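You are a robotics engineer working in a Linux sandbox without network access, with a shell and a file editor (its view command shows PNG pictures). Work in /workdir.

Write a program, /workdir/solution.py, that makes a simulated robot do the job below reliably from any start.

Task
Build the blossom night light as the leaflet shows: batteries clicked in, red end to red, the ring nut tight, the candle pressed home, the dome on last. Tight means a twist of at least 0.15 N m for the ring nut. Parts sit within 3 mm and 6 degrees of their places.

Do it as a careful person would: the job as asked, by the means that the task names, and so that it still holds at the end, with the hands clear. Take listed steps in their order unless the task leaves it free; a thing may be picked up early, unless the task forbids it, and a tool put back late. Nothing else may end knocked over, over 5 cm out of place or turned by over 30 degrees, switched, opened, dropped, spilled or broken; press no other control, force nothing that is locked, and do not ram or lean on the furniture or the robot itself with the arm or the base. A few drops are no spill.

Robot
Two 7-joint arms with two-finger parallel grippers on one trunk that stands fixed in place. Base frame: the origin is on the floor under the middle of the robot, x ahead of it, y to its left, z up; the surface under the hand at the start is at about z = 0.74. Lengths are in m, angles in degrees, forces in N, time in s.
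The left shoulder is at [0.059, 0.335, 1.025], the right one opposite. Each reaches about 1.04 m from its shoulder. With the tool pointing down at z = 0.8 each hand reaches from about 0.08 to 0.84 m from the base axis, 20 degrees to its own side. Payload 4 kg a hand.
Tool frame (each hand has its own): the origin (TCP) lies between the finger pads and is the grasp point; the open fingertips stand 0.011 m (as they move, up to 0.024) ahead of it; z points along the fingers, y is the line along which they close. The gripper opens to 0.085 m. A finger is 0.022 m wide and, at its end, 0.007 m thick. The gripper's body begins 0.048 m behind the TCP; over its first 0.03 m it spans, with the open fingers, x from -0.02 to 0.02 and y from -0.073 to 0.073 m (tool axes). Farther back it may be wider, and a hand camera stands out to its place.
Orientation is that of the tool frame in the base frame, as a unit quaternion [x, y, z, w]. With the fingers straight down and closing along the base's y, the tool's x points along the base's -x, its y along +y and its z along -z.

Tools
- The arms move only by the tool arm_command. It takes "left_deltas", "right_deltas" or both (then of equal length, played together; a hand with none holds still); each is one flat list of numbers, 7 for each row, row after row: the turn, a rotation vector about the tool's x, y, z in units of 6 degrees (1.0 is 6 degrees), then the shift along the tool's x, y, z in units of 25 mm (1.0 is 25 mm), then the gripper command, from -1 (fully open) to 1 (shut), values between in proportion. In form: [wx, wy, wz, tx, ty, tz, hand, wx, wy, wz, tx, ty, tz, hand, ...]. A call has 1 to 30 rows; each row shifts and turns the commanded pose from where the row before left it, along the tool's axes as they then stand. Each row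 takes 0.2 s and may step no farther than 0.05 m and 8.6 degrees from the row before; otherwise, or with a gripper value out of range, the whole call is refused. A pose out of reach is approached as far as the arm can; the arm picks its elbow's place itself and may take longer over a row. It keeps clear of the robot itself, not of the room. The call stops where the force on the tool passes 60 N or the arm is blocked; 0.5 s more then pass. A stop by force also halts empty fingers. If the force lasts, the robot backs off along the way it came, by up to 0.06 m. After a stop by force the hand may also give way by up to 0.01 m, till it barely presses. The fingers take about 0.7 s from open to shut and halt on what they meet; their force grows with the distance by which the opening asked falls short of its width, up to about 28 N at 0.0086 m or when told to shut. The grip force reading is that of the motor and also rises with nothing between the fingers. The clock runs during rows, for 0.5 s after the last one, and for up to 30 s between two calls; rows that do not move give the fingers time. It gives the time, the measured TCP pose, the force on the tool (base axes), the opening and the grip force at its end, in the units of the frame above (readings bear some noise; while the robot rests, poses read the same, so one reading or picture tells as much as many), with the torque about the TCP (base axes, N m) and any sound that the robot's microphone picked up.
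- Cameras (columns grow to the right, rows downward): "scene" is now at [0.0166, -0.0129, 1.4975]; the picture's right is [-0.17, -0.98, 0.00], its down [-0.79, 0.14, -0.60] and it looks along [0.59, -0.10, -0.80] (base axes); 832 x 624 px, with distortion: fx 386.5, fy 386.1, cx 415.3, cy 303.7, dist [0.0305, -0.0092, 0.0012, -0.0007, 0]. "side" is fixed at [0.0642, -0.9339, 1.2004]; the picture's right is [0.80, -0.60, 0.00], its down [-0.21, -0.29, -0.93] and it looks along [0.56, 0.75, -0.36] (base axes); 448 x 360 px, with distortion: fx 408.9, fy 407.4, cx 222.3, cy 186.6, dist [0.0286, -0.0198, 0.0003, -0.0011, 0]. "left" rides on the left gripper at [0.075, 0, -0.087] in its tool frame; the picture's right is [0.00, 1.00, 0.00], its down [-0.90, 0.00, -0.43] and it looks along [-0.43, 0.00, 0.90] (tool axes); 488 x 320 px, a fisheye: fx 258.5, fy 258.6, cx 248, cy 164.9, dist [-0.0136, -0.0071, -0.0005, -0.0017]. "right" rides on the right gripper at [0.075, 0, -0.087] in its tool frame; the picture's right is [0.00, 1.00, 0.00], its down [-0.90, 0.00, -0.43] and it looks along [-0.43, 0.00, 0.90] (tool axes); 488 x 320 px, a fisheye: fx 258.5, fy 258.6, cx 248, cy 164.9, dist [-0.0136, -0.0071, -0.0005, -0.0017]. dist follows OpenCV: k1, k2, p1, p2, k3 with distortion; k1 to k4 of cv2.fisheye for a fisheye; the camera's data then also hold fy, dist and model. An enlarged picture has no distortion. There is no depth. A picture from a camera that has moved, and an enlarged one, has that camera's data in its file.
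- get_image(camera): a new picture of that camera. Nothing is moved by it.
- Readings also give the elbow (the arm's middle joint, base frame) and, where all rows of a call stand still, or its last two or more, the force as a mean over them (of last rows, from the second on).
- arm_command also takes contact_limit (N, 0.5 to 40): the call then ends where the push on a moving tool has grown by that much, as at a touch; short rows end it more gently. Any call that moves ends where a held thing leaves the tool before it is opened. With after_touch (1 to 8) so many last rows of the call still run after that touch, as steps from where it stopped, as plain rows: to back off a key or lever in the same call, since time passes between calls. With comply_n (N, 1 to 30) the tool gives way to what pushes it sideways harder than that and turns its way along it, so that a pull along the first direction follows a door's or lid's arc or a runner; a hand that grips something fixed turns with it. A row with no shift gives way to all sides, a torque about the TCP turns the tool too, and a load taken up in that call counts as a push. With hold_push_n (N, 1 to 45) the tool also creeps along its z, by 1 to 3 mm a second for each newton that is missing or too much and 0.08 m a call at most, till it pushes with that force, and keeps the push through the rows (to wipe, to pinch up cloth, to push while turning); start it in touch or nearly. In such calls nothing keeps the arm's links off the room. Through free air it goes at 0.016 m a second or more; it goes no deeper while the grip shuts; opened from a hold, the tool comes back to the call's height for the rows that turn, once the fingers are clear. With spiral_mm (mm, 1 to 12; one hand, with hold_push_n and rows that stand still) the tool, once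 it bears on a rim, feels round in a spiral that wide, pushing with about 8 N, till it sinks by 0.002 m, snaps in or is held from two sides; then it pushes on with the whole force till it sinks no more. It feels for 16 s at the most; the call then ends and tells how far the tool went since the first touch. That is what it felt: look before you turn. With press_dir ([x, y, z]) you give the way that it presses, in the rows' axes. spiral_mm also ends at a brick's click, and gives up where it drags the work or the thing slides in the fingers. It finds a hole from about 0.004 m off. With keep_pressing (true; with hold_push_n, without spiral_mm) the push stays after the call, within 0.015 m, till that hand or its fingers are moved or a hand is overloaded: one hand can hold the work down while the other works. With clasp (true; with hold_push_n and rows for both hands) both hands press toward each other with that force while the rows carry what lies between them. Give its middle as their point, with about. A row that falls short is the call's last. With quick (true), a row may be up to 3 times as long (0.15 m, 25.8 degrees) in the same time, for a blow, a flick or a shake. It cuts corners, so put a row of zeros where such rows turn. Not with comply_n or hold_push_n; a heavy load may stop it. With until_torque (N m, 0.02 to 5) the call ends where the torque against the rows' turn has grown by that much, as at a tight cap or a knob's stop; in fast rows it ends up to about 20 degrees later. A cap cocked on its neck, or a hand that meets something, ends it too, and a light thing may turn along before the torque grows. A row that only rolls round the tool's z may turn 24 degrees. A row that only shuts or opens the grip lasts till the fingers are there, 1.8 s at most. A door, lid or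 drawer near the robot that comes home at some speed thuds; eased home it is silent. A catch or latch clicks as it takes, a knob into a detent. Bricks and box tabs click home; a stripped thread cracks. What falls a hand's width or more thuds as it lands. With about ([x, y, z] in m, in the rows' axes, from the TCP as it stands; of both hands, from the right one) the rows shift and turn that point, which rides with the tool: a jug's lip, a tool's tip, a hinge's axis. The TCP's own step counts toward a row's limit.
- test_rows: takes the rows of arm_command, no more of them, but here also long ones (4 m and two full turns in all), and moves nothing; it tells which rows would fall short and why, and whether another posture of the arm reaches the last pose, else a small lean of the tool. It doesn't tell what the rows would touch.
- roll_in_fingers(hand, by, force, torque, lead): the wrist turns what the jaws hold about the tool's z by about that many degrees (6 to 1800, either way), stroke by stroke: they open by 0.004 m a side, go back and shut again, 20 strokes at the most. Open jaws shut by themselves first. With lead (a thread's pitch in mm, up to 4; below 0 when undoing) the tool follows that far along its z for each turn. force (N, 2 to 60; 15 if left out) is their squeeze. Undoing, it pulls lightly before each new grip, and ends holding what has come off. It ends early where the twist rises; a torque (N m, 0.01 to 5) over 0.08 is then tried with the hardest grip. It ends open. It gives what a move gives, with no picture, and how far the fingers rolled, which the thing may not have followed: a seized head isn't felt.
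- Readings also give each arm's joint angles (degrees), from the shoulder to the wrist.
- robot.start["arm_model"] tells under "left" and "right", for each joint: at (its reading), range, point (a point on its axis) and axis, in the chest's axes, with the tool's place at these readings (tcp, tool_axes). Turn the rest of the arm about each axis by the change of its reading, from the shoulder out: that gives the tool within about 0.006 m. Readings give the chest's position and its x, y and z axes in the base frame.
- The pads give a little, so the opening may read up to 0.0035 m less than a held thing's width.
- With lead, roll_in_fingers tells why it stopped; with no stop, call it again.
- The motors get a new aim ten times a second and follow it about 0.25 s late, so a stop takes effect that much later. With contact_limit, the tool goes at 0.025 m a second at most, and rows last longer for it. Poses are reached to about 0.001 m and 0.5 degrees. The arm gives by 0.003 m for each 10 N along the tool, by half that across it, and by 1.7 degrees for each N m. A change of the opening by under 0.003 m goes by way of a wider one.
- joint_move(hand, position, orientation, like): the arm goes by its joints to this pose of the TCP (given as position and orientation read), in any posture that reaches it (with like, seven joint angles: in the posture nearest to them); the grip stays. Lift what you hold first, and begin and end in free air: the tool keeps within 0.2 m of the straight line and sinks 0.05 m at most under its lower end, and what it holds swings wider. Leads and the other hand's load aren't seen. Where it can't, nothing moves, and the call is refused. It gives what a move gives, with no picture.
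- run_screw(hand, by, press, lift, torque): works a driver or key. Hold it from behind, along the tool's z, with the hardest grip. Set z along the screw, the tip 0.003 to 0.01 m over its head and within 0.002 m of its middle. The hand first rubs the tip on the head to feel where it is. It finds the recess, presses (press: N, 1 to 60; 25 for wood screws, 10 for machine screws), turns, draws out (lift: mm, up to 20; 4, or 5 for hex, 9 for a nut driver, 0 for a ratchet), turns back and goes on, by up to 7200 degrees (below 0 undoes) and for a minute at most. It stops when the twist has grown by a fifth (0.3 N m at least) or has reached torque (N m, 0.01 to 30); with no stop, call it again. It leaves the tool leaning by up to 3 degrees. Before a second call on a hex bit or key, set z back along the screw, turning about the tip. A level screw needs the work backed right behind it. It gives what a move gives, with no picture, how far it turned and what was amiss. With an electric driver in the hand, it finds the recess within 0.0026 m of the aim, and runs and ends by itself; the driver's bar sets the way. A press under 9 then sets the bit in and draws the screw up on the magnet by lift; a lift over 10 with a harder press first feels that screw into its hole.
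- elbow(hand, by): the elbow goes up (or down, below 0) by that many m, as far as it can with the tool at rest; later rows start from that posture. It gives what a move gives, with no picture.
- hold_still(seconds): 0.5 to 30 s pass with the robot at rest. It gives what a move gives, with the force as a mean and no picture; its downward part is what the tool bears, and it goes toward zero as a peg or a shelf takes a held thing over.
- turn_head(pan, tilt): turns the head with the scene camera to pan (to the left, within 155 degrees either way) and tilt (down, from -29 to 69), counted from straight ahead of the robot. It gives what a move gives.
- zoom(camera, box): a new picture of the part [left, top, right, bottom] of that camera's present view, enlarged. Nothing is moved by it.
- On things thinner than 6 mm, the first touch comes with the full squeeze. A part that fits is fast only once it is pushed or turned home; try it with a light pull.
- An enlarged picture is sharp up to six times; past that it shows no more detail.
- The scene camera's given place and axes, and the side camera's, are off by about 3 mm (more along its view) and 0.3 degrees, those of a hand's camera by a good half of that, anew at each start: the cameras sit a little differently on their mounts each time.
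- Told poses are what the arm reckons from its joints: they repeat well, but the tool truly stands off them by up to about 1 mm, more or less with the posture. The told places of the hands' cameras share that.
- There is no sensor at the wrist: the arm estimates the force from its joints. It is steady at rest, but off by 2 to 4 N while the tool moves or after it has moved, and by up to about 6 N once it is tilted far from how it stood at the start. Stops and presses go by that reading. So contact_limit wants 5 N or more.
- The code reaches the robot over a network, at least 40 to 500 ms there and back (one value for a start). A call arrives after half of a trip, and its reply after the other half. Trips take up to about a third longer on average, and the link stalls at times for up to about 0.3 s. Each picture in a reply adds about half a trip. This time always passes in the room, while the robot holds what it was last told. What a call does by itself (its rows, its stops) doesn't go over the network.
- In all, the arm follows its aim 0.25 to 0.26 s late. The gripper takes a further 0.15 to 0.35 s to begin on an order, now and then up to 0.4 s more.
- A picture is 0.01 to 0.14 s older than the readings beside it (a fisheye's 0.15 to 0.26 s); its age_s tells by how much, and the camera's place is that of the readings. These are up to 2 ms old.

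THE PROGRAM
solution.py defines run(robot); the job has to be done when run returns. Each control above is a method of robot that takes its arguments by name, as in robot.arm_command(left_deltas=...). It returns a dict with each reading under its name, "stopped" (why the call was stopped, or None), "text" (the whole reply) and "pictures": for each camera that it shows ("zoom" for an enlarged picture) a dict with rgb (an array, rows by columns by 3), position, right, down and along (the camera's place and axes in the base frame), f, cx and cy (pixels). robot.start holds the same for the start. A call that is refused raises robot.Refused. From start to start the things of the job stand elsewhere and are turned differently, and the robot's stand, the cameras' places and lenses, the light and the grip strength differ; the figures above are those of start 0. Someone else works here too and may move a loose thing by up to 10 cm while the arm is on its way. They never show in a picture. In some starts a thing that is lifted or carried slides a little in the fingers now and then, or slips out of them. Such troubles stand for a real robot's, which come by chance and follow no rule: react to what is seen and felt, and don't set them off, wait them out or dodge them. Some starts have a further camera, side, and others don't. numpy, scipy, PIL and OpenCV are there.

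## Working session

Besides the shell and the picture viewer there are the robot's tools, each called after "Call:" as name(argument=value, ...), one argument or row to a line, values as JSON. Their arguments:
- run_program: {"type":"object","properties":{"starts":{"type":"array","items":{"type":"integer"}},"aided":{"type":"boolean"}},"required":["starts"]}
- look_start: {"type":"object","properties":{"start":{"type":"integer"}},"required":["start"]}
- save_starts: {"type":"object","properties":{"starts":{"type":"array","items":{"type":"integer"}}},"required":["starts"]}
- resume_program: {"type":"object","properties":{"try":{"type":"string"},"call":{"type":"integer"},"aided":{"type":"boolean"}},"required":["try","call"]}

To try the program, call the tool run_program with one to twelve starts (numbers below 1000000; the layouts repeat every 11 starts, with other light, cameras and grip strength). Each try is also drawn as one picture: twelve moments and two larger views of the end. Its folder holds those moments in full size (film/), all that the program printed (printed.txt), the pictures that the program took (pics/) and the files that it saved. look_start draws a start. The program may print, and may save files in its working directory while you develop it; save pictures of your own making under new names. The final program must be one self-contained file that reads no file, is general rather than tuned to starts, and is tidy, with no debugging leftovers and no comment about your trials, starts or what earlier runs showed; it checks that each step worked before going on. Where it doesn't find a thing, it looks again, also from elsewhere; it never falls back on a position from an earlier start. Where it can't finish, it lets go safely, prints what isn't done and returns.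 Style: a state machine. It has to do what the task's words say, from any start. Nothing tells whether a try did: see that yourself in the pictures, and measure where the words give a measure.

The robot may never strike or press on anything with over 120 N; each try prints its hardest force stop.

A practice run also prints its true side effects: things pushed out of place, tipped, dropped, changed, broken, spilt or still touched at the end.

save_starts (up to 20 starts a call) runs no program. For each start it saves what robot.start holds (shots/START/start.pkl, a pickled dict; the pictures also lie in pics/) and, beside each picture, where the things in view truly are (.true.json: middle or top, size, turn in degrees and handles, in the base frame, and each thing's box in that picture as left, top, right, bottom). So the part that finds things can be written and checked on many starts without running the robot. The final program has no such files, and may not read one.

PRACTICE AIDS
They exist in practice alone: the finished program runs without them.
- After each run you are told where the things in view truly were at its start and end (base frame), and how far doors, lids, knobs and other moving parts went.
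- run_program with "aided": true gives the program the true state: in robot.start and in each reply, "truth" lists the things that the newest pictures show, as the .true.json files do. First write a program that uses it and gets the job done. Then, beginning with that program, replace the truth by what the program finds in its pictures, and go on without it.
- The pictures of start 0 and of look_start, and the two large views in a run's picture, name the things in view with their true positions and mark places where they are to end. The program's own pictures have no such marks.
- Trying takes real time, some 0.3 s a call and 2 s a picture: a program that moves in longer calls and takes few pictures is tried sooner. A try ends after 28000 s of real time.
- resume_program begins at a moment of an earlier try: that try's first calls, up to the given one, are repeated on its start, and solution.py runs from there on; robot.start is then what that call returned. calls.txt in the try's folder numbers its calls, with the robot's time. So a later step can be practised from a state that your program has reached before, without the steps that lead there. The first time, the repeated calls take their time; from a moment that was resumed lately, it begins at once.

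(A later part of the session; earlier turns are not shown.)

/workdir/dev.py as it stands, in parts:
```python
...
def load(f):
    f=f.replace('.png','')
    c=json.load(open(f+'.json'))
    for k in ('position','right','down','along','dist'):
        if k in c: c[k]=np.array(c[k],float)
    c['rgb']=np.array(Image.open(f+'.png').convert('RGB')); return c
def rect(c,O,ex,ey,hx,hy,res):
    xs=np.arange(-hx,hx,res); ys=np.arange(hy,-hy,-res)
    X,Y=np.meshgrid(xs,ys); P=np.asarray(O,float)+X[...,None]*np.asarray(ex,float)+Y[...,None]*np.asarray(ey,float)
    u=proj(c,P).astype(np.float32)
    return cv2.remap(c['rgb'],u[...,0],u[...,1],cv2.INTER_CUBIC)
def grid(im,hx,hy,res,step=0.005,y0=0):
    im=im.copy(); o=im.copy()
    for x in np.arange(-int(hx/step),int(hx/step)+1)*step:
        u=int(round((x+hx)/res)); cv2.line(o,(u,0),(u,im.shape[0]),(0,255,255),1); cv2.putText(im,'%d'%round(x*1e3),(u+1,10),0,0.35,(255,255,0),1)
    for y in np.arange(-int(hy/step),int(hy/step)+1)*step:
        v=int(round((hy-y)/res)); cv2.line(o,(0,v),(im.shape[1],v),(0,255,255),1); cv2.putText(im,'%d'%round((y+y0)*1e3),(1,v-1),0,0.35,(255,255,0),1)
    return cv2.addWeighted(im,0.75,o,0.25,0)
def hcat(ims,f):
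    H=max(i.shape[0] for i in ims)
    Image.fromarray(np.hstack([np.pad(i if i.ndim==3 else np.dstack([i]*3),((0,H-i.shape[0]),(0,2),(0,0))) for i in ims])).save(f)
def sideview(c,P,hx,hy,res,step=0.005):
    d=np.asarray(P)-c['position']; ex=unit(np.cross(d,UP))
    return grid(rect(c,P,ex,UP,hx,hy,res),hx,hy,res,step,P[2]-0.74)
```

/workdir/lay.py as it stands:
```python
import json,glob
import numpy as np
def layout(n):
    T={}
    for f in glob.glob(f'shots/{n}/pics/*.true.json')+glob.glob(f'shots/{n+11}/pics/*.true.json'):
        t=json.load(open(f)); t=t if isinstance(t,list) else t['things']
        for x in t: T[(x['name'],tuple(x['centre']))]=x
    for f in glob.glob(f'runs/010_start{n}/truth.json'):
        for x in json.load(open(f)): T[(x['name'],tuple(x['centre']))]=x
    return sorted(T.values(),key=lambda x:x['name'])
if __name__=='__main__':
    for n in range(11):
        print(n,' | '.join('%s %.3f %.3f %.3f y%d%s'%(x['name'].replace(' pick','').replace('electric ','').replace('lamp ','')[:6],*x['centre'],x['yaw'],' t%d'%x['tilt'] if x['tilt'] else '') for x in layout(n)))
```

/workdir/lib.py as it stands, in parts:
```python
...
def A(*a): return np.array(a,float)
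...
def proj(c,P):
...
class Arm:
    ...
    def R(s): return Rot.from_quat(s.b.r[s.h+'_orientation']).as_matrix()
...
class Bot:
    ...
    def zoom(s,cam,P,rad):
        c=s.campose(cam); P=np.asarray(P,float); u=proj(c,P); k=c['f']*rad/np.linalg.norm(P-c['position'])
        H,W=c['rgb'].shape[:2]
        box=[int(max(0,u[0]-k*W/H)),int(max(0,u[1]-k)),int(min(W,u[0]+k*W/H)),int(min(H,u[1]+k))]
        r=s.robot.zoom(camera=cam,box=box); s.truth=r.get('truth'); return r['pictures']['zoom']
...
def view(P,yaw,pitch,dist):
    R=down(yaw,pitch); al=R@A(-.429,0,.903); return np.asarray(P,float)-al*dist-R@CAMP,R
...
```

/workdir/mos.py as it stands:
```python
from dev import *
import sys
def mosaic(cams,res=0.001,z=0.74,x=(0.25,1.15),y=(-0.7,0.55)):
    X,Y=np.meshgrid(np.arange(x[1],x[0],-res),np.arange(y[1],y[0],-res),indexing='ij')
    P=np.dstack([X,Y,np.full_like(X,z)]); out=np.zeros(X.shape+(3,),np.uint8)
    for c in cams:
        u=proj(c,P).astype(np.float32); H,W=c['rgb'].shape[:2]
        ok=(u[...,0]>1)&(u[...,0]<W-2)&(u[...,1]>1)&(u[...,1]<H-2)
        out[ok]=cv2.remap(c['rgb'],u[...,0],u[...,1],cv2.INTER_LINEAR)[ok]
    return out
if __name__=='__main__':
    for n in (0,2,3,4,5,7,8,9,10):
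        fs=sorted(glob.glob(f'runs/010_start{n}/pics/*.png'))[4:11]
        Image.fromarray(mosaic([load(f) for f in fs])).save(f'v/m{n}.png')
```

View /workdir/v/a.png

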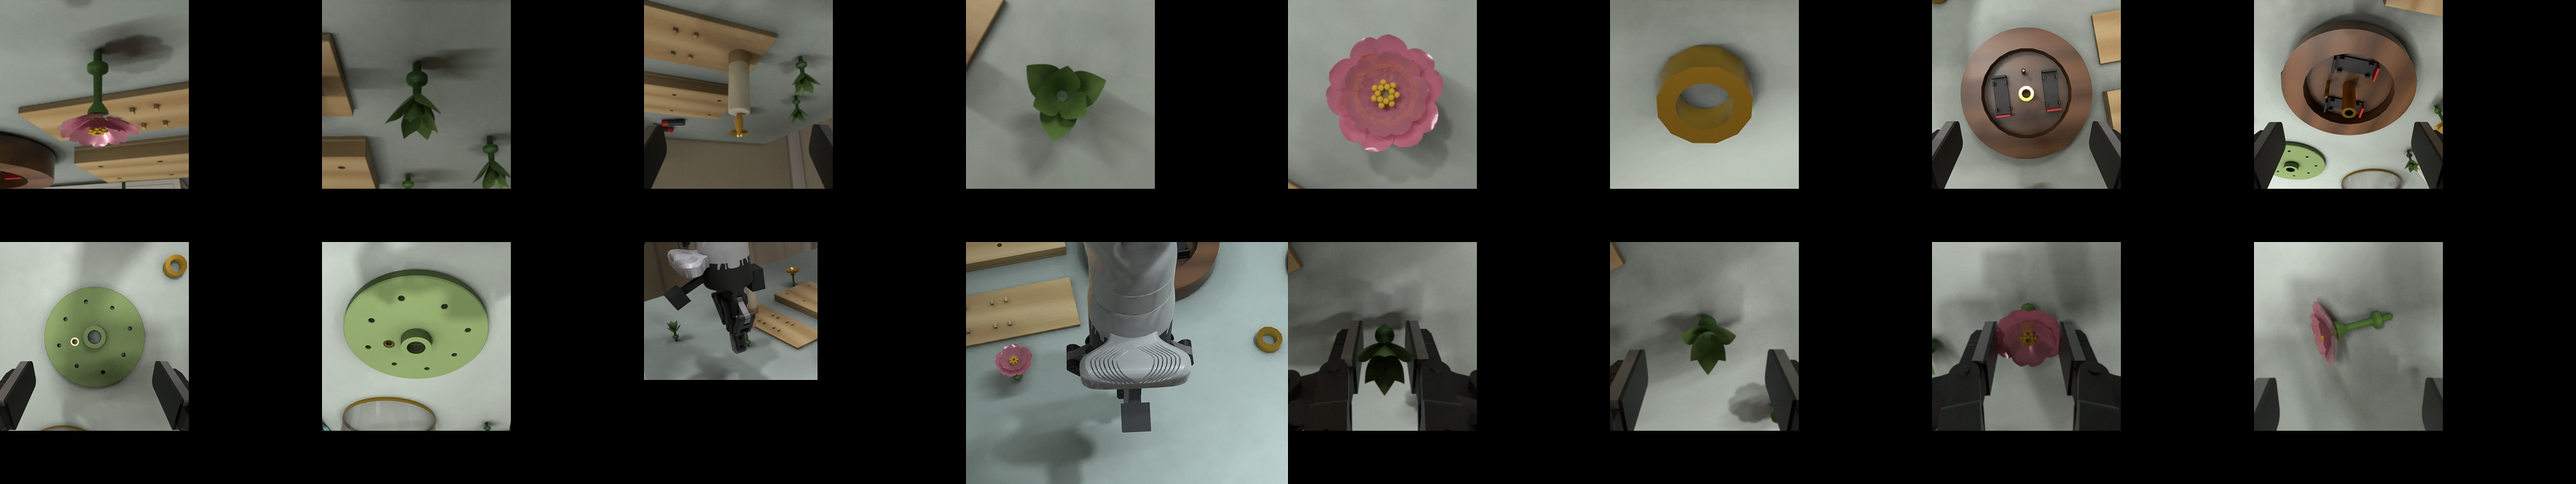

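```bash
cd /workdir && grep -h -A0 -o '{[^{]*leaflet[^}]*}' -r shots/*/pics/*.true.json | sort -u | head -3; python3 - <<'E'
import json,glob
for f in glob.glob('/workdir/shots/*/pics/*.true.json'):
    t=json.load(open(f)); t=t if isinstance(t,list) else t['things']
    for x in t:
        if 'night' in x['name']: print(f,x)
E
cat > col.py <<'E'
from dev import *
from mos import mosaic
from lay import layout
def wb(c):
    X,Y=np.meshgrid(np.linspace(.3,.75,30),np.linspace(-.35,.35,30)); u=proj(c,np.dstack([X,Y,X*0+.74])).astype(int).reshape(-1,2)
    p=c['rgb'][u[:,1],u[:,0]].astype(float)+1; r=p/p[:,1:2]; return np.median(r,0)
def hsv(im,g):
    f=cv2.GaussianBlur(im.astype(np.float32),(0,0),0.8)/g.astype(np.float32)/255; return cv2.cvtColor(f,cv2.COLOR_RGB2HSV)
if __name__=='__main__':
  out=[]
  for n in (0,2,3,4,5,7,8,9,10):
    cs=[load(f) for f in sorted(glob.glob(f'runs/010_start{n}/pics/*.png'))[4:11]]
    g=wb(cs[0]); m=mosaic(cs); h=hsv(m,g)
    ok=h[...,1]>0.12; ok[:330]=0; ok[:,:150]=0
    H=(h[...,0][ok]+60)%360; S=h[...,1][ok]
    hist=np.histogram2d(1-S,H,bins=(100,220),range=((0,1),(0,220)))[0]
    im=cv2.applyColorMap((np.log1p(hist)/np.log(300)*255).clip(0,255).astype(np.uint8),cv2.COLORMAP_INFERNO)[...,::-1]
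    im=cv2.resize(im,(660,300),interpolation=cv2.INTER_NEAREST).copy()
    for a in range(-60,160,20): cv2.line(im,((a+60)*3,0),((a+60)*3,300),(70,70,70),1); cv2.putText(im,str(a),((a+60)*3+2,295),0,.4,(255,255,255))
    for s in range(2,10,2): cv2.line(im,(0,300-s*30),(660,300-s*30),(70,70,70),1)
    cv2.putText(im,'%d %s'%(n,g.round(2)),(400,15),0,.5,(255,255,255)); out.append(im)
  Image.fromarray(np.vstack([np.hstack(out[i:i+3]) for i in (0,3,6)])).save('v/a.png')
E
python3 col.py
```

```text
--
{"name": "night light leaflet", "centre": [0.87, -0.05, 0.873], "size": [0.42, 0.193, 0.265], "yaw": -90.0, "tilt": 0, "foot_top_z": [0.74, 1.005], "box": [143, 225, 422, 376]}
{"name": "night light leaflet", "centre": [0.87, -0.05, 0.873], "size": [0.42, 0.193, 0.265], "yaw": -90.0, "tilt": 0, "foot_top_z": [0.74, 1.005], "box": [219, 62, 386, 240]}
/workdir/shots/1/pics/000_side.true.json {'name': 'night light leaflet', 'centre': [0.87, -0.05, 0.873], 'size': [0.42, 0.193, 0.265], 'yaw': -90.0, 'tilt': 0, 'foot_top_z': [0.74, 1.005], 'box': [219, 62, 386, 240]}
/workdir/shots/1/pics/000_scene.true.json {'name': 'night light leaflet', 'centre': [0.87, -0.05, 0.873], 'size': [0.42, 0.193, 0.265], 'yaw': -90.0, 'tilt': 0, 'foot_top_z': [0.74, 1.005], 'box': [357, 161, 508, 267]}
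/workdir/shots/1/pics/000_right.true.json {'name': 'night light leaflet', 'centre': [0.87, -0.05, 0.873], 'size': [0.42, 0.193, 0.265], 'yaw': -90.0, 'tilt': 0, 'foot_top_z': [0.74, 1.005], 'box': [143, 225, 422, 376]}
/workdir/shots/1/pics/000_left.true.json {'name': 'night light leaflet', 'centre': [0.87, -0.05, 0.873], 'size': [0.42, 0.193, 0.265], 'yaw': -90.0, 'tilt': 0, 'foot_top_z': [0.74, 1.005], 'box': [25, 222, 201, 373]}
```

View /workdir/v/a.png

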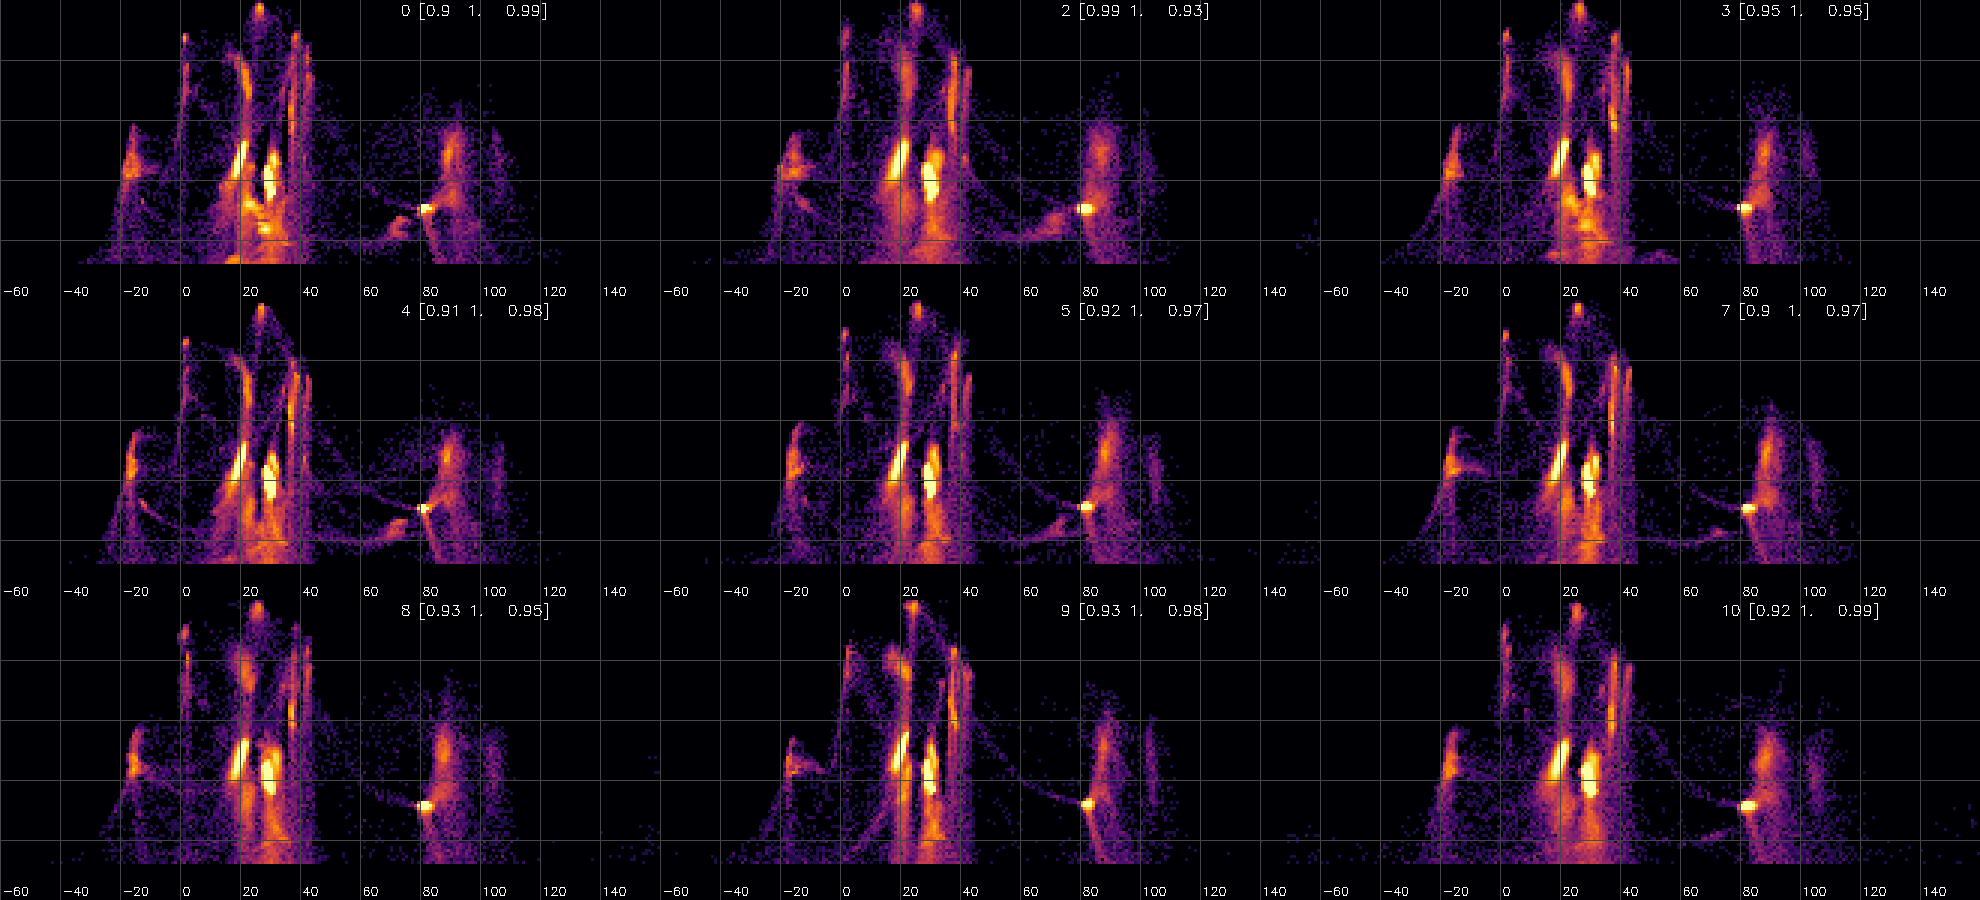

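```bash
cd /workdir
ls runs/004_start7/pics/*zoom.png; python3 - <<'E'
from dev import *
fs=sorted(glob.glob('runs/004_start7/pics/*zoom.png'))
ims=[]
for f,P,hx,hy in ((fs[0],(0.421,0.017,0.768),.025,.032),(fs[1],(0.502,0.204,0.768),.025,.032),(fs[2],(0.515,0.135,0.79),.025,.05)):
    c=load(f); print(c['position'],c['along'],c['rgb'].shape)
    ims.append(sideview(c,A(*P),hx,hy,hy/300))
c=load(fs[3]); ims.append(grid(rect(c,A(0.502,0.204,0.775),A(1,0,0),A(0,1,0),.025,.025,.0001),.025,.025,.0001))
hcat(ims,'v/a.png')
E
```

```text
runs/004_start7/pics/008_zoom.png
runs/004_start7/pics/014_zoom.png
runs/004_start7/pics/018_zoom.png
runs/004_start7/pics/023_zoom.png
runs/004_start7/pics/028_zoom.png
runs/004_start7/pics/035_zoom.png
runs/004_start7/pics/040_zoom.png
runs/004_start7/pics/045_zoom.png
runs/004_start7/pics/050_zoom.png
runs/004_start7/pics/055_zoom.png
runs/004_start7/pics/063_zoom.png
runs/004_start7/pics/064_zoom.png
[0.2579 0.0772 0.844 ] [ 0.853  -0.315  -0.4161] (488, 488, 3)
[0.3312 0.2037 0.8702] [ 0.9074  0.003  -0.4203] (488, 488, 3)
[0.3436 0.0732 0.8723] [ 0.8589  0.3049 -0.4116] (488, 488, 3)
```

View /workdir/v/a.png

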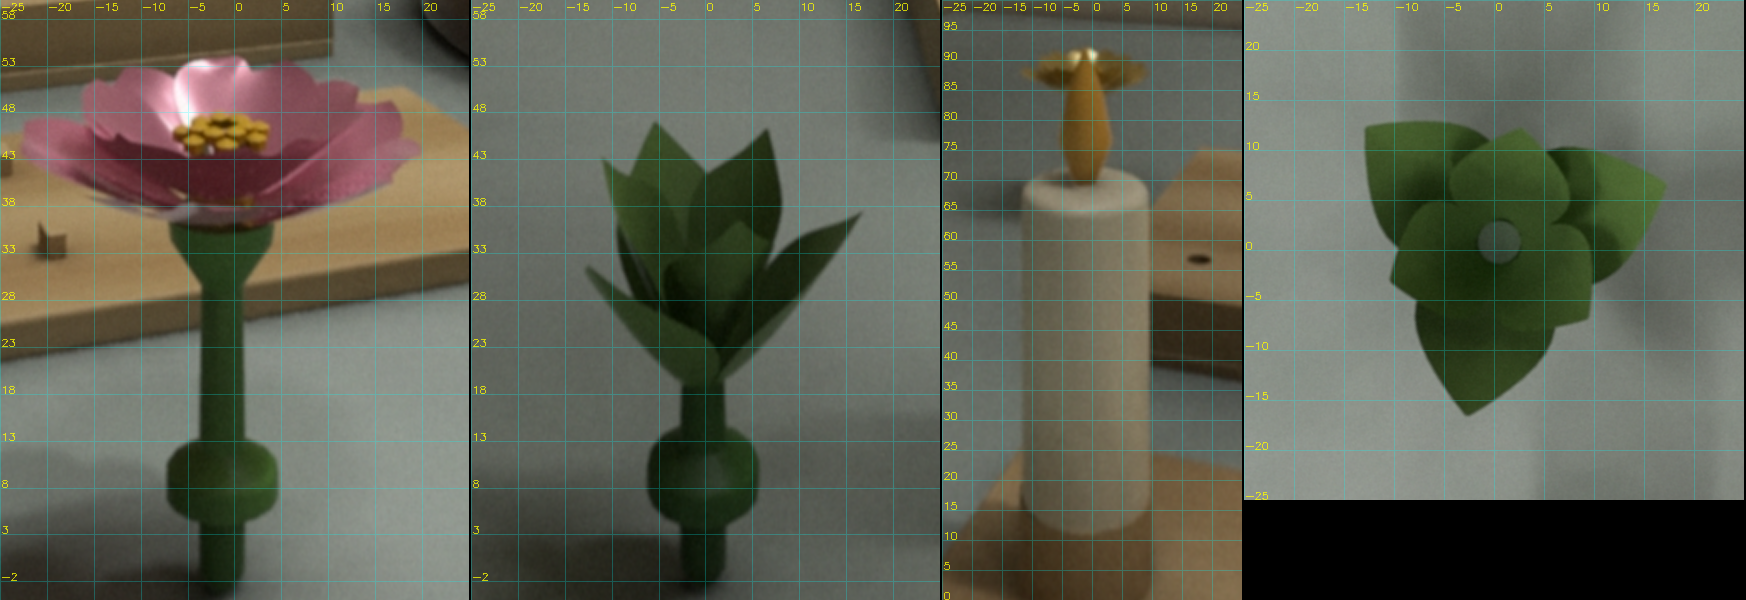

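```bash
mkdir -p /workdir/src && cd /workdir && cat > src/a_geom.py <<'E'
"""Builds the blossom night light with a two-armed robot.

The head camera finds the parts, the hand cameras measure each one before it is gripped, while it is held and after
it is let go, and a small planner picks the hand, the grip and, where needed, a stop on the way. Lengths are in
metres and angles in degrees, in the robot's base frame, unless a name says otherwise.
"""
import itertools
from dataclasses import dataclass, field

import cv2
import numpy as np
from scipy import ndimage, optimize
from scipy.spatial.transform import Rotation

# ---------------------------------------------------------------------------------------------------- geometry

MM = 0.001
TABLE = 0.74
X, Y, Z = np.eye(3)


def vec(*values):
    return np.array(values, float)


def norm(v):
    return float(np.linalg.norm(v))


def unit(v):
    return np.asarray(v, float) / max(norm(v), 1e-12)


def flat(v):
    return vec(v[0], v[1], 0)


def level(v, height):
    return vec(v[0], v[1], height)


def wrap(angle, period=360):
    return (angle + period / 2) % period - period / 2


def heading(v):
    return float(np.degrees(np.arctan2(v[1], v[0])))


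def toward(angle):
    return vec(np.cos(np.radians(angle)), np.sin(np.radians(angle)), 0)


def between(a, b):
    return float(np.degrees(np.arccos(np.clip(unit(a) @ unit(b), -1, 1))))


def turn(axis, angle):
    return cv2.Rodrigues(unit(axis) * np.radians(angle))[0]


def swing(a, b):
    """The least rotation that takes direction a to direction b."""
    axis = np.cross(a, b)
    return turn(axis if norm(axis) > 1e-9 else X, between(a, b))


@dataclass
class Pose:
    p: np.ndarray
    R: np.ndarray = field(default_factory=lambda: np.eye(3))

    def __matmul__(self, other):
        return Pose(self.p + self.R @ other.p, self.R @ other.R)

    def __call__(self, points):
        return np.asarray(points, float) @ self.R.T + self.p

    def __add__(self, shift):
        return Pose(self.p + shift, self.R)

    def inverse(self):
        return Pose(-self.R.T @ self.p, self.R.T)

    def turned(self, rotation, pivot=None):
        pivot = self.p if pivot is None else pivot
        return Pose(pivot + rotation @ (self.p - pivot), rotation @ self.R)

    @property
    def axis(self):
        return self.R[:, 2]

    @property
    def yaw(self):
        return heading(self.R[:, 0])

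    @property
    def tilt(self):
        return between(self.axis, Z)


def upright(position, yaw=0.0):
    return Pose(np.asarray(position, float), turn(Z, yaw))


E
cat > src/b_shapes.py <<'E'
# ------------------------------------------------------------------------------------------------------ shapes
# Each thing is drawn as coloured convex pieces in its own frame: the origin under its foot and z along its axis.
# A battery's z runs from its middle to its red end. The base's y points at its red plates.

RIM_TOP = 30 * MM
POST_TOP = 64 * MM
DECK_TOP = 10 * MM
RACK_TOP = 18 * MM
REST_TOP = 6 * MM
PICK_DEPTH = 10 * MM
KEY = vec(0, -30, 0) * MM
HOLDERS = [vec(x, 0, 21) * MM for x in (-36, 36)]
LEAF_HOLES = [toward(a) * 54 * MM + Z * DECK_TOP for a in (0, 90, 180, 270)]
BLOSSOM_HOLES = [toward(a) * 50.5 * MM + Z * DECK_TOP for a in (45, 135, 225, 315)]
DECK_HOLES = LEAF_HOLES + BLOSSOM_HOLES
DECK_PATTERN = ['leaf'] * 4 + ['pink', 'yellow', 'pink', 'yellow']
RACK_HOLES = [vec(x, y, 0) * MM + Z * RACK_TOP for x in (-96, -32, 32, 96) for y in (-34, 34)]


def lathe(*profile, at=(0, 0), sides=20):
    """Points of a round body from (height, radius) pairs in mm."""
    ring = [toward(a) for a in np.arange(sides) * 360 / sides]
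    return np.array([d * r + vec(*at, h) for h, r in profile for d in ring]) * MM


def block(xs, ys, zs):
    return np.array(list(itertools.product(xs, ys, zs)), float) * MM


def tube(colour, inner, outer, low, high, sides=12):
    angles = np.arange(sides + 1) * 360 / sides
    return [(colour, np.array([toward(a) * r + Z * h for a in pair for r in (inner, outer) for h in (low, high)]) * MM)
            for pair in zip(angles, angles[1:])]


def blade(angle, *profile):
    """Points of one leaf from (height, radius, half width) triples in mm."""
    return np.array([turn(Z, angle) @ vec(r, s * w, h) for h, r, w in profile for s in (-1, 1)]) * MM


def stem(length):
    return [('green', lathe((0, 2.4), (length, 2.4), sides=8)),
            ('green', lathe((7.5, 3.5), (9.5, 6), (13, 6), (15, 3.5), sides=12))]


def blossom(colour):
    return stem(33) + [('green', lathe((32, 2.4), (38.5, 5.5), sides=8)),
                       (colour, lathe((40, 6), (43, 14), (47, 19.8))), (colour, lathe((44, 10), (50.5, 14.5)))]


SHAPES = {
    'pink': blossom('pink'),
    'yellow': blossom('gold'),
    'leaf': stem(22) + [('green', blade(a, (21, 1, 2), (26, 6, 7), (30, 11, 6), (35, 17, 0))) for a in (0, 120, 240)]
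    + [('green', blade(a, (22, 1, 2), (30, 3.5, 6), (37, 6.5, 5.5), (44, 11, 0))) for a in (60, 180, 300)],
    'battery': [('dark', lathe((-25, 7), (10, 7), sides=12)), ('red', lathe((10, 7), (24, 7), sides=12))],
    'nut': tube('gold', 9.7, 16, 0, 11),
    'candle': [('cream', lathe((12, 10.5), (62, 10.5))), ('gold', lathe((63, 2.5), (70, 4), (77, 3), (85, 0.5)))],
    'deck': [('mint', lathe((0, 75), (10, 75), sides=48))],
    'base': [('walnut', lathe((0, 90), (30, 90), sides=48))],
    'plates': [('red', block((x - 10, x + 10), (27, 29.5), (14, 29))) for x in (-36, 36)],
    'dome': [('walnut', lathe((131, 8), (139, 13), (150, 13), (155, 10)))] + tube('gold', 78, 81, 0, 4, sides=24),
    'rack': [('pine', block((-118, 118), (-56, 56), (0, 18)))],
    'rest': [('pine', block((-115, 115), (-37.5, 37.5), (0, 6)))],
}
LEAFLET = vec([0, 210, 5], [0, -210, 5], [185, -210, 265], [185, 210, 265]) * MM
PICKS = ('leaf', 'pink', 'yellow')


E
cat > src/c_vision.py <<'E'
# ------------------------------------------------------------------------------------------------------ vision

# Hue and saturation ranges, in a picture balanced so that the table is grey.
COLOURS = {
    'pink': (-34, -7, 0.22, 0.8), 'red': (-7, 9, 0.52, 2), 'walnut': (9, 25, 0.24, 0.92), 'pine': (25, 35, 0.26, 0.57),
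    'gold': (34, 52, 0.47, 2), 'mint': (68, 98, 0.17, 0.39), 'green': (70, 125, 0.37, 2), 'cream': (18, 52, 0.1, 0.28),
}


def ramp(value, width):
    return np.clip(value / width + 0.5, 0, 1)


def blur(image, sigma):
    return cv2.GaussianBlur(image, (0, 0), sigma)


class View:
    """A colour-balanced picture without distortion. Its pose has x to the right, y down and z along the view."""

    def __init__(self, rgb, pose, focal, centre):
        self.rgb, self.pose, self.focal, self.centre = rgb, pose, focal, np.asarray(centre, float)
        self.size = rgb.shape[1::-1]
        self.masks = {}

    @property
    def matrix(self):
        return vec([self.focal, 0, self.centre[0]], [0, self.focal, self.centre[1]], [0, 0, 1]) @ self.pose.R.T

    def project(self, points):
        local = (np.asarray(points) - self.pose.p) @ self.pose.R
        return self.focal * local[..., :2] / np.maximum(local[..., 2:], MM) + self.centre

    def ray(self, pixel):
        return unit(self.pose.R @ vec(*(np.asarray(pixel) - self.centre), self.focal))

    def at_height(self, pixel, height):
        ray = self.ray(pixel)
        return self.pose.p + ray * (height - self.pose.p[2]) / ray[2]

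    def shows(self, point, margin=0):
        pixel = self.project(point)
        return bool(np.all(pixel > margin) and np.all(pixel < np.array(self.size) - margin))

    def redrawn(self, rotation, focal, centre, size):
        """The same picture as another camera at the same place would take it; black where nothing is seen."""
        other = View(np.zeros((size[1], size[0], 3), np.float32), Pose(self.pose.p, rotation), focal, centre)
        source = blur(self.rgb, 0.5 * self.focal / focal) if self.focal > 1.3 * focal else self.rgb
        other.rgb = cv2.warpPerspective(source, other.matrix @ np.linalg.inv(self.matrix), tuple(size))
        return other

    def patch(self, point, radius, pixels):
        """A square view aimed at a point."""
        sight = point - self.pose.p
        return self.redrawn(swing(self.pose.axis, sight) @ self.pose.R, pixels / 2 * norm(sight) / radius,
                            [(pixels - 1) / 2] * 2, (pixels, pixels))

    def overhead(self, middle, half, step):
        """The level plane through a point as a map with x up and y to the left."""
        size = (int(2 * half[1] / step), int(2 * half[0] / step))
        offset = (middle - self.pose.p) / step
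        centre = (np.array(size) - 1) / 2 + vec(offset[1], offset[0])
        return self.redrawn(np.column_stack([-Y, -X, -Z]), -offset[2], centre, size)

    def mask(self, colour):
        """How well each pixel fits a colour, from 0 to 1."""
        if not self.masks:
            hue, saturation, value = cv2.split(cv2.cvtColor(blur(self.rgb, 0.7), cv2.COLOR_RGB2HSV))
            seen = cv2.erode((self.rgb.max(2) > 0).astype(np.float32), np.ones((5, 5)))
            self.masks = {'hue': (hue + 90) % 360 - 90, 'saturation': saturation * value / (value + 0.004),
                          'value': value, 'seen': seen}
        if colour not in self.masks:
            self.masks[colour] = self.classify(colour).astype(np.float32) * self.masks['seen']
        return self.masks[colour]

    def classify(self, colour):
        hue, saturation, value = (self.masks[name] for name in ('hue', 'saturation', 'value'))
        if colour == 'grey':
            return ramp(0.09 - saturation, 0.04) * (1 - self.mask('dark'))
        if colour == 'dark':
            reach = int(0.04 * self.focal / max(self.pose.p[2] - TABLE, 0.1)) | 1
            around = cv2.morphologyEx(blur(value, 2), cv2.MORPH_CLOSE, np.ones((reach, reach)))
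            return ramp(0.5 - value / (around + 1e-3), 0.15) * ramp(0.35 - saturation, 0.15)
        low, high, pale, vivid = COLOURS[colour]
        return ramp(np.minimum(hue - low, high - hue), 3) * ramp(np.minimum(saturation - pale, vivid - saturation), 0.07)

    def blobs(self, colour, least, most, skip=None):
        """Pixel centres of the patches of a colour whose area on the table is in a range (mm²), largest first."""
        mask = self.mask(colour) > 0.5
        mask = cv2.morphologyEx((mask if skip is None else mask & ~skip).astype(np.uint8), cv2.MORPH_CLOSE,
                                np.ones((3, 3)))
        _, _, stats, centres = cv2.connectedComponentsWithStats(mask)
        areas = stats[1:, cv2.CC_STAT_AREA] * ((self.pose.p[2] - TABLE) / self.focal / MM) ** 2
        return [centres[i + 1] for i in np.argsort(-areas) if least <= areas[i] <= most]

    def outline(self, pieces, grow=0):
        """The pixels covered by convex pieces, each given as points in the room."""
        canvas = np.zeros(self.size[::-1], np.uint8)
        for points in pieces:
            cv2.fillConvexPoly(canvas, cv2.convexHull(self.project(points).round().astype(np.int32)), 1)
        return cv2.dilate(canvas, np.ones((2 * grow + 1,) * 2)) > 0


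def pieces_of(kind, pose):
    return [pose(points) for _, points in SHAPES[kind]]


def filled(mask, gap):
    """A soft mask with its narrow gaps and its holes closed."""
    disc = cv2.getStructuringElement(cv2.MORPH_ELLIPSE, (gap, gap))
    solid = ndimage.binary_fill_holes(cv2.morphologyEx((mask > 0.5).astype(np.uint8), cv2.MORPH_CLOSE, disc))
    return np.maximum(mask, cv2.erode(solid.astype(np.float32), np.ones((3, 3))))


class Match:
    """Compares the drawing of a thing with the colours in one view."""

    def __init__(self, kind, view, pose, margin=12 * MM, pixels=96, hidden=()):
        self.pieces = SHAPES[kind]
        self.colours = sorted({colour for colour, _ in self.pieces})
        self.points = np.vstack([points for _, points in self.pieces])
        self.ends = np.cumsum([0] + [len(points) for _, points in self.pieces])
        self.middles = np.array([points.mean(0) for _, points in self.pieces])
        middle = (self.points.min(0) + self.points.max(0)) / 2
        radius = np.linalg.norm(self.points - middle, axis=1).max() + margin
        self.view = view.patch(pose(middle), radius, 2 * pixels)
        self.step = radius / pixels * 2
        self.pixels = pixels
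        masks = [self.view.mask(colour) for colour in self.colours]
        if kind in ('pink', 'yellow', 'deck', 'base', 'rack', 'rest'):
            masks[-1 if kind == 'pink' else 0] = filled(masks[-1 if kind == 'pink' else 0], 5)
        self.seen = self.shrink(self.view.mask('seen') * ~self.view.outline(hidden, 2))
        self.observed = self.shrink(np.dstack(masks)) * self.seen

    def shrink(self, image):
        small = cv2.resize(image.astype(np.float32), (self.pixels,) * 2, interpolation=cv2.INTER_AREA)
        return small.reshape(self.pixels, self.pixels, -1)

    def draw(self, pose):
        corners = (self.view.project(pose(self.points)) * 16).round().clip(-1e6, 1e6).astype(np.int32)
        canvas = np.zeros((2 * self.pixels, 2 * self.pixels, len(self.colours)), np.uint8)
        for i in np.argsort(-np.linalg.norm(pose(self.middles) - self.view.pose.p, axis=1)):
            paint = [255 * (colour == self.pieces[i][0]) for colour in self.colours]
            cv2.fillConvexPoly(canvas, cv2.convexHull(corners[self.ends[i]:self.ends[i + 1]]), paint, cv2.LINE_8, 4)
        return self.shrink(canvas) / 255 * self.seen

    def misfit(self, pose, sigma):
        return blur(self.draw(pose) - self.observed, sigma).ravel()

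    def score(self, pose):
        """1 where the drawing covers its colours and nothing else, 0 where it is beside them."""
        drawn = self.draw(pose)
        near = cv2.dilate(drawn.max(2), np.ones((7, 7)))[..., None]
        return float(np.minimum(drawn, self.observed).sum() / (np.maximum(drawn, self.observed * near).sum() + 1))


def shifts(*directions):
    """Freedoms of a fit: shifts, each as long as it is uncertain."""
    return [(np.asarray(d, float), np.zeros(3)) for d in directions]


def turns(*axes):
    """Freedoms of a fit: turns about axes, each as long (degrees) as it is uncertain."""
    return [(np.zeros(3), np.radians(a)) for a in axes]


def fit(matches, pose, freedoms, pivot=None, sigmas=(4, 4, 2, 2, 1, 1, 1)):
    """Moves a pose within its freedoms until its drawing lies on the pictures. Returns the pose and its score."""
    moves, spins = (np.array(part) for part in zip(*freedoms))
    pivot = pose.p if pivot is None else pivot
    lever = np.linalg.norm(pose(matches[0].points) - pivot, axis=1).max()
    probes = matches[0].step / (np.linalg.norm(moves, axis=1) + lever * np.linalg.norm(spins, axis=1))

    def moved(amounts):
        return pose.turned(cv2.Rodrigues(amounts @ spins)[0], pivot) + amounts @ moves

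    def misfit(amounts, sigma):
        return np.concatenate([match.misfit(moved(amounts), sigma) for match in matches] + [0.7 * amounts])

    amounts = np.zeros(len(freedoms))
    for sigma in sigmas:
        error = misfit(amounts, sigma)
        slopes = np.array([(misfit(amounts + probe, sigma) - misfit(amounts - probe, sigma)) / (2 * probe.sum())
                           for probe in np.diag(probes * max(0.6, sigma / 2))])
        step = -np.linalg.solve(slopes @ slopes.T, slopes @ error)
        amounts = min((amounts + k * step for k in (0, 0.5, 1, 1.7)), key=lambda a: norm(misfit(a, sigma)))
    return moved(amounts), float(np.mean([match.score(moved(amounts)) for match in matches]))


def sliding(reach=20 * MM, yaw=0):
    """Freedoms of a thing that stays on its support."""
    return shifts(X * reach, Y * reach) + (turns(Z * yaw) if yaw else [])


E
cat > t_col.py <<'E'
import sys
exec(''.join(open(f'src/{n}.py').read() for n in ('a_geom','b_shapes','c_vision')))
from dev import load,glob,Image
from col import wb
def view_of(c,g): return View(np.maximum(c['rgb'],1).astype(np.float32)/255/g.astype(np.float32),Pose(c['position'],np.column_stack([c['right'],c['down'],c['along']])),c['f'],[c['cx'],c['cy']])
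PAL={'pink':(255,120,200),'red':(255,0,0),'walnut':(120,60,20),'pine':(200,170,110),'gold':(255,230,0),'mint':(150,255,170),'green':(0,140,0),'cream':(255,255,255),'dark':(0,0,255),'grey':(60,60,60)}
def labels(v): return sum(v.mask(k)[...,None]*np.array(c) for k,c in PAL.items()).clip(0,255).astype(np.uint8)
def mosaic(n):
    cs=[load(f) for f in sorted(glob.glob(f'runs/010_start{n}/pics/*.png'))[4:11]]; g=wb(cs[0])
    out=None
    for c in cs[1:]:
        v=view_of(c,g).overhead(vec(.65,-.075,TABLE),(.45,.625),MM); ok=v.mask('seen')>0
        if out is None: out=v
        else: out.rgb[ok]=v.rgb[ok]
    out.masks={}; return out
if __name__=='__main__':
    Image.fromarray(np.hstack([labels(mosaic(n))[150:850,100:1200] for n in (0,10)])).save('v/a.png')
E
python3 t_col.py
```

```text
(no output)
```

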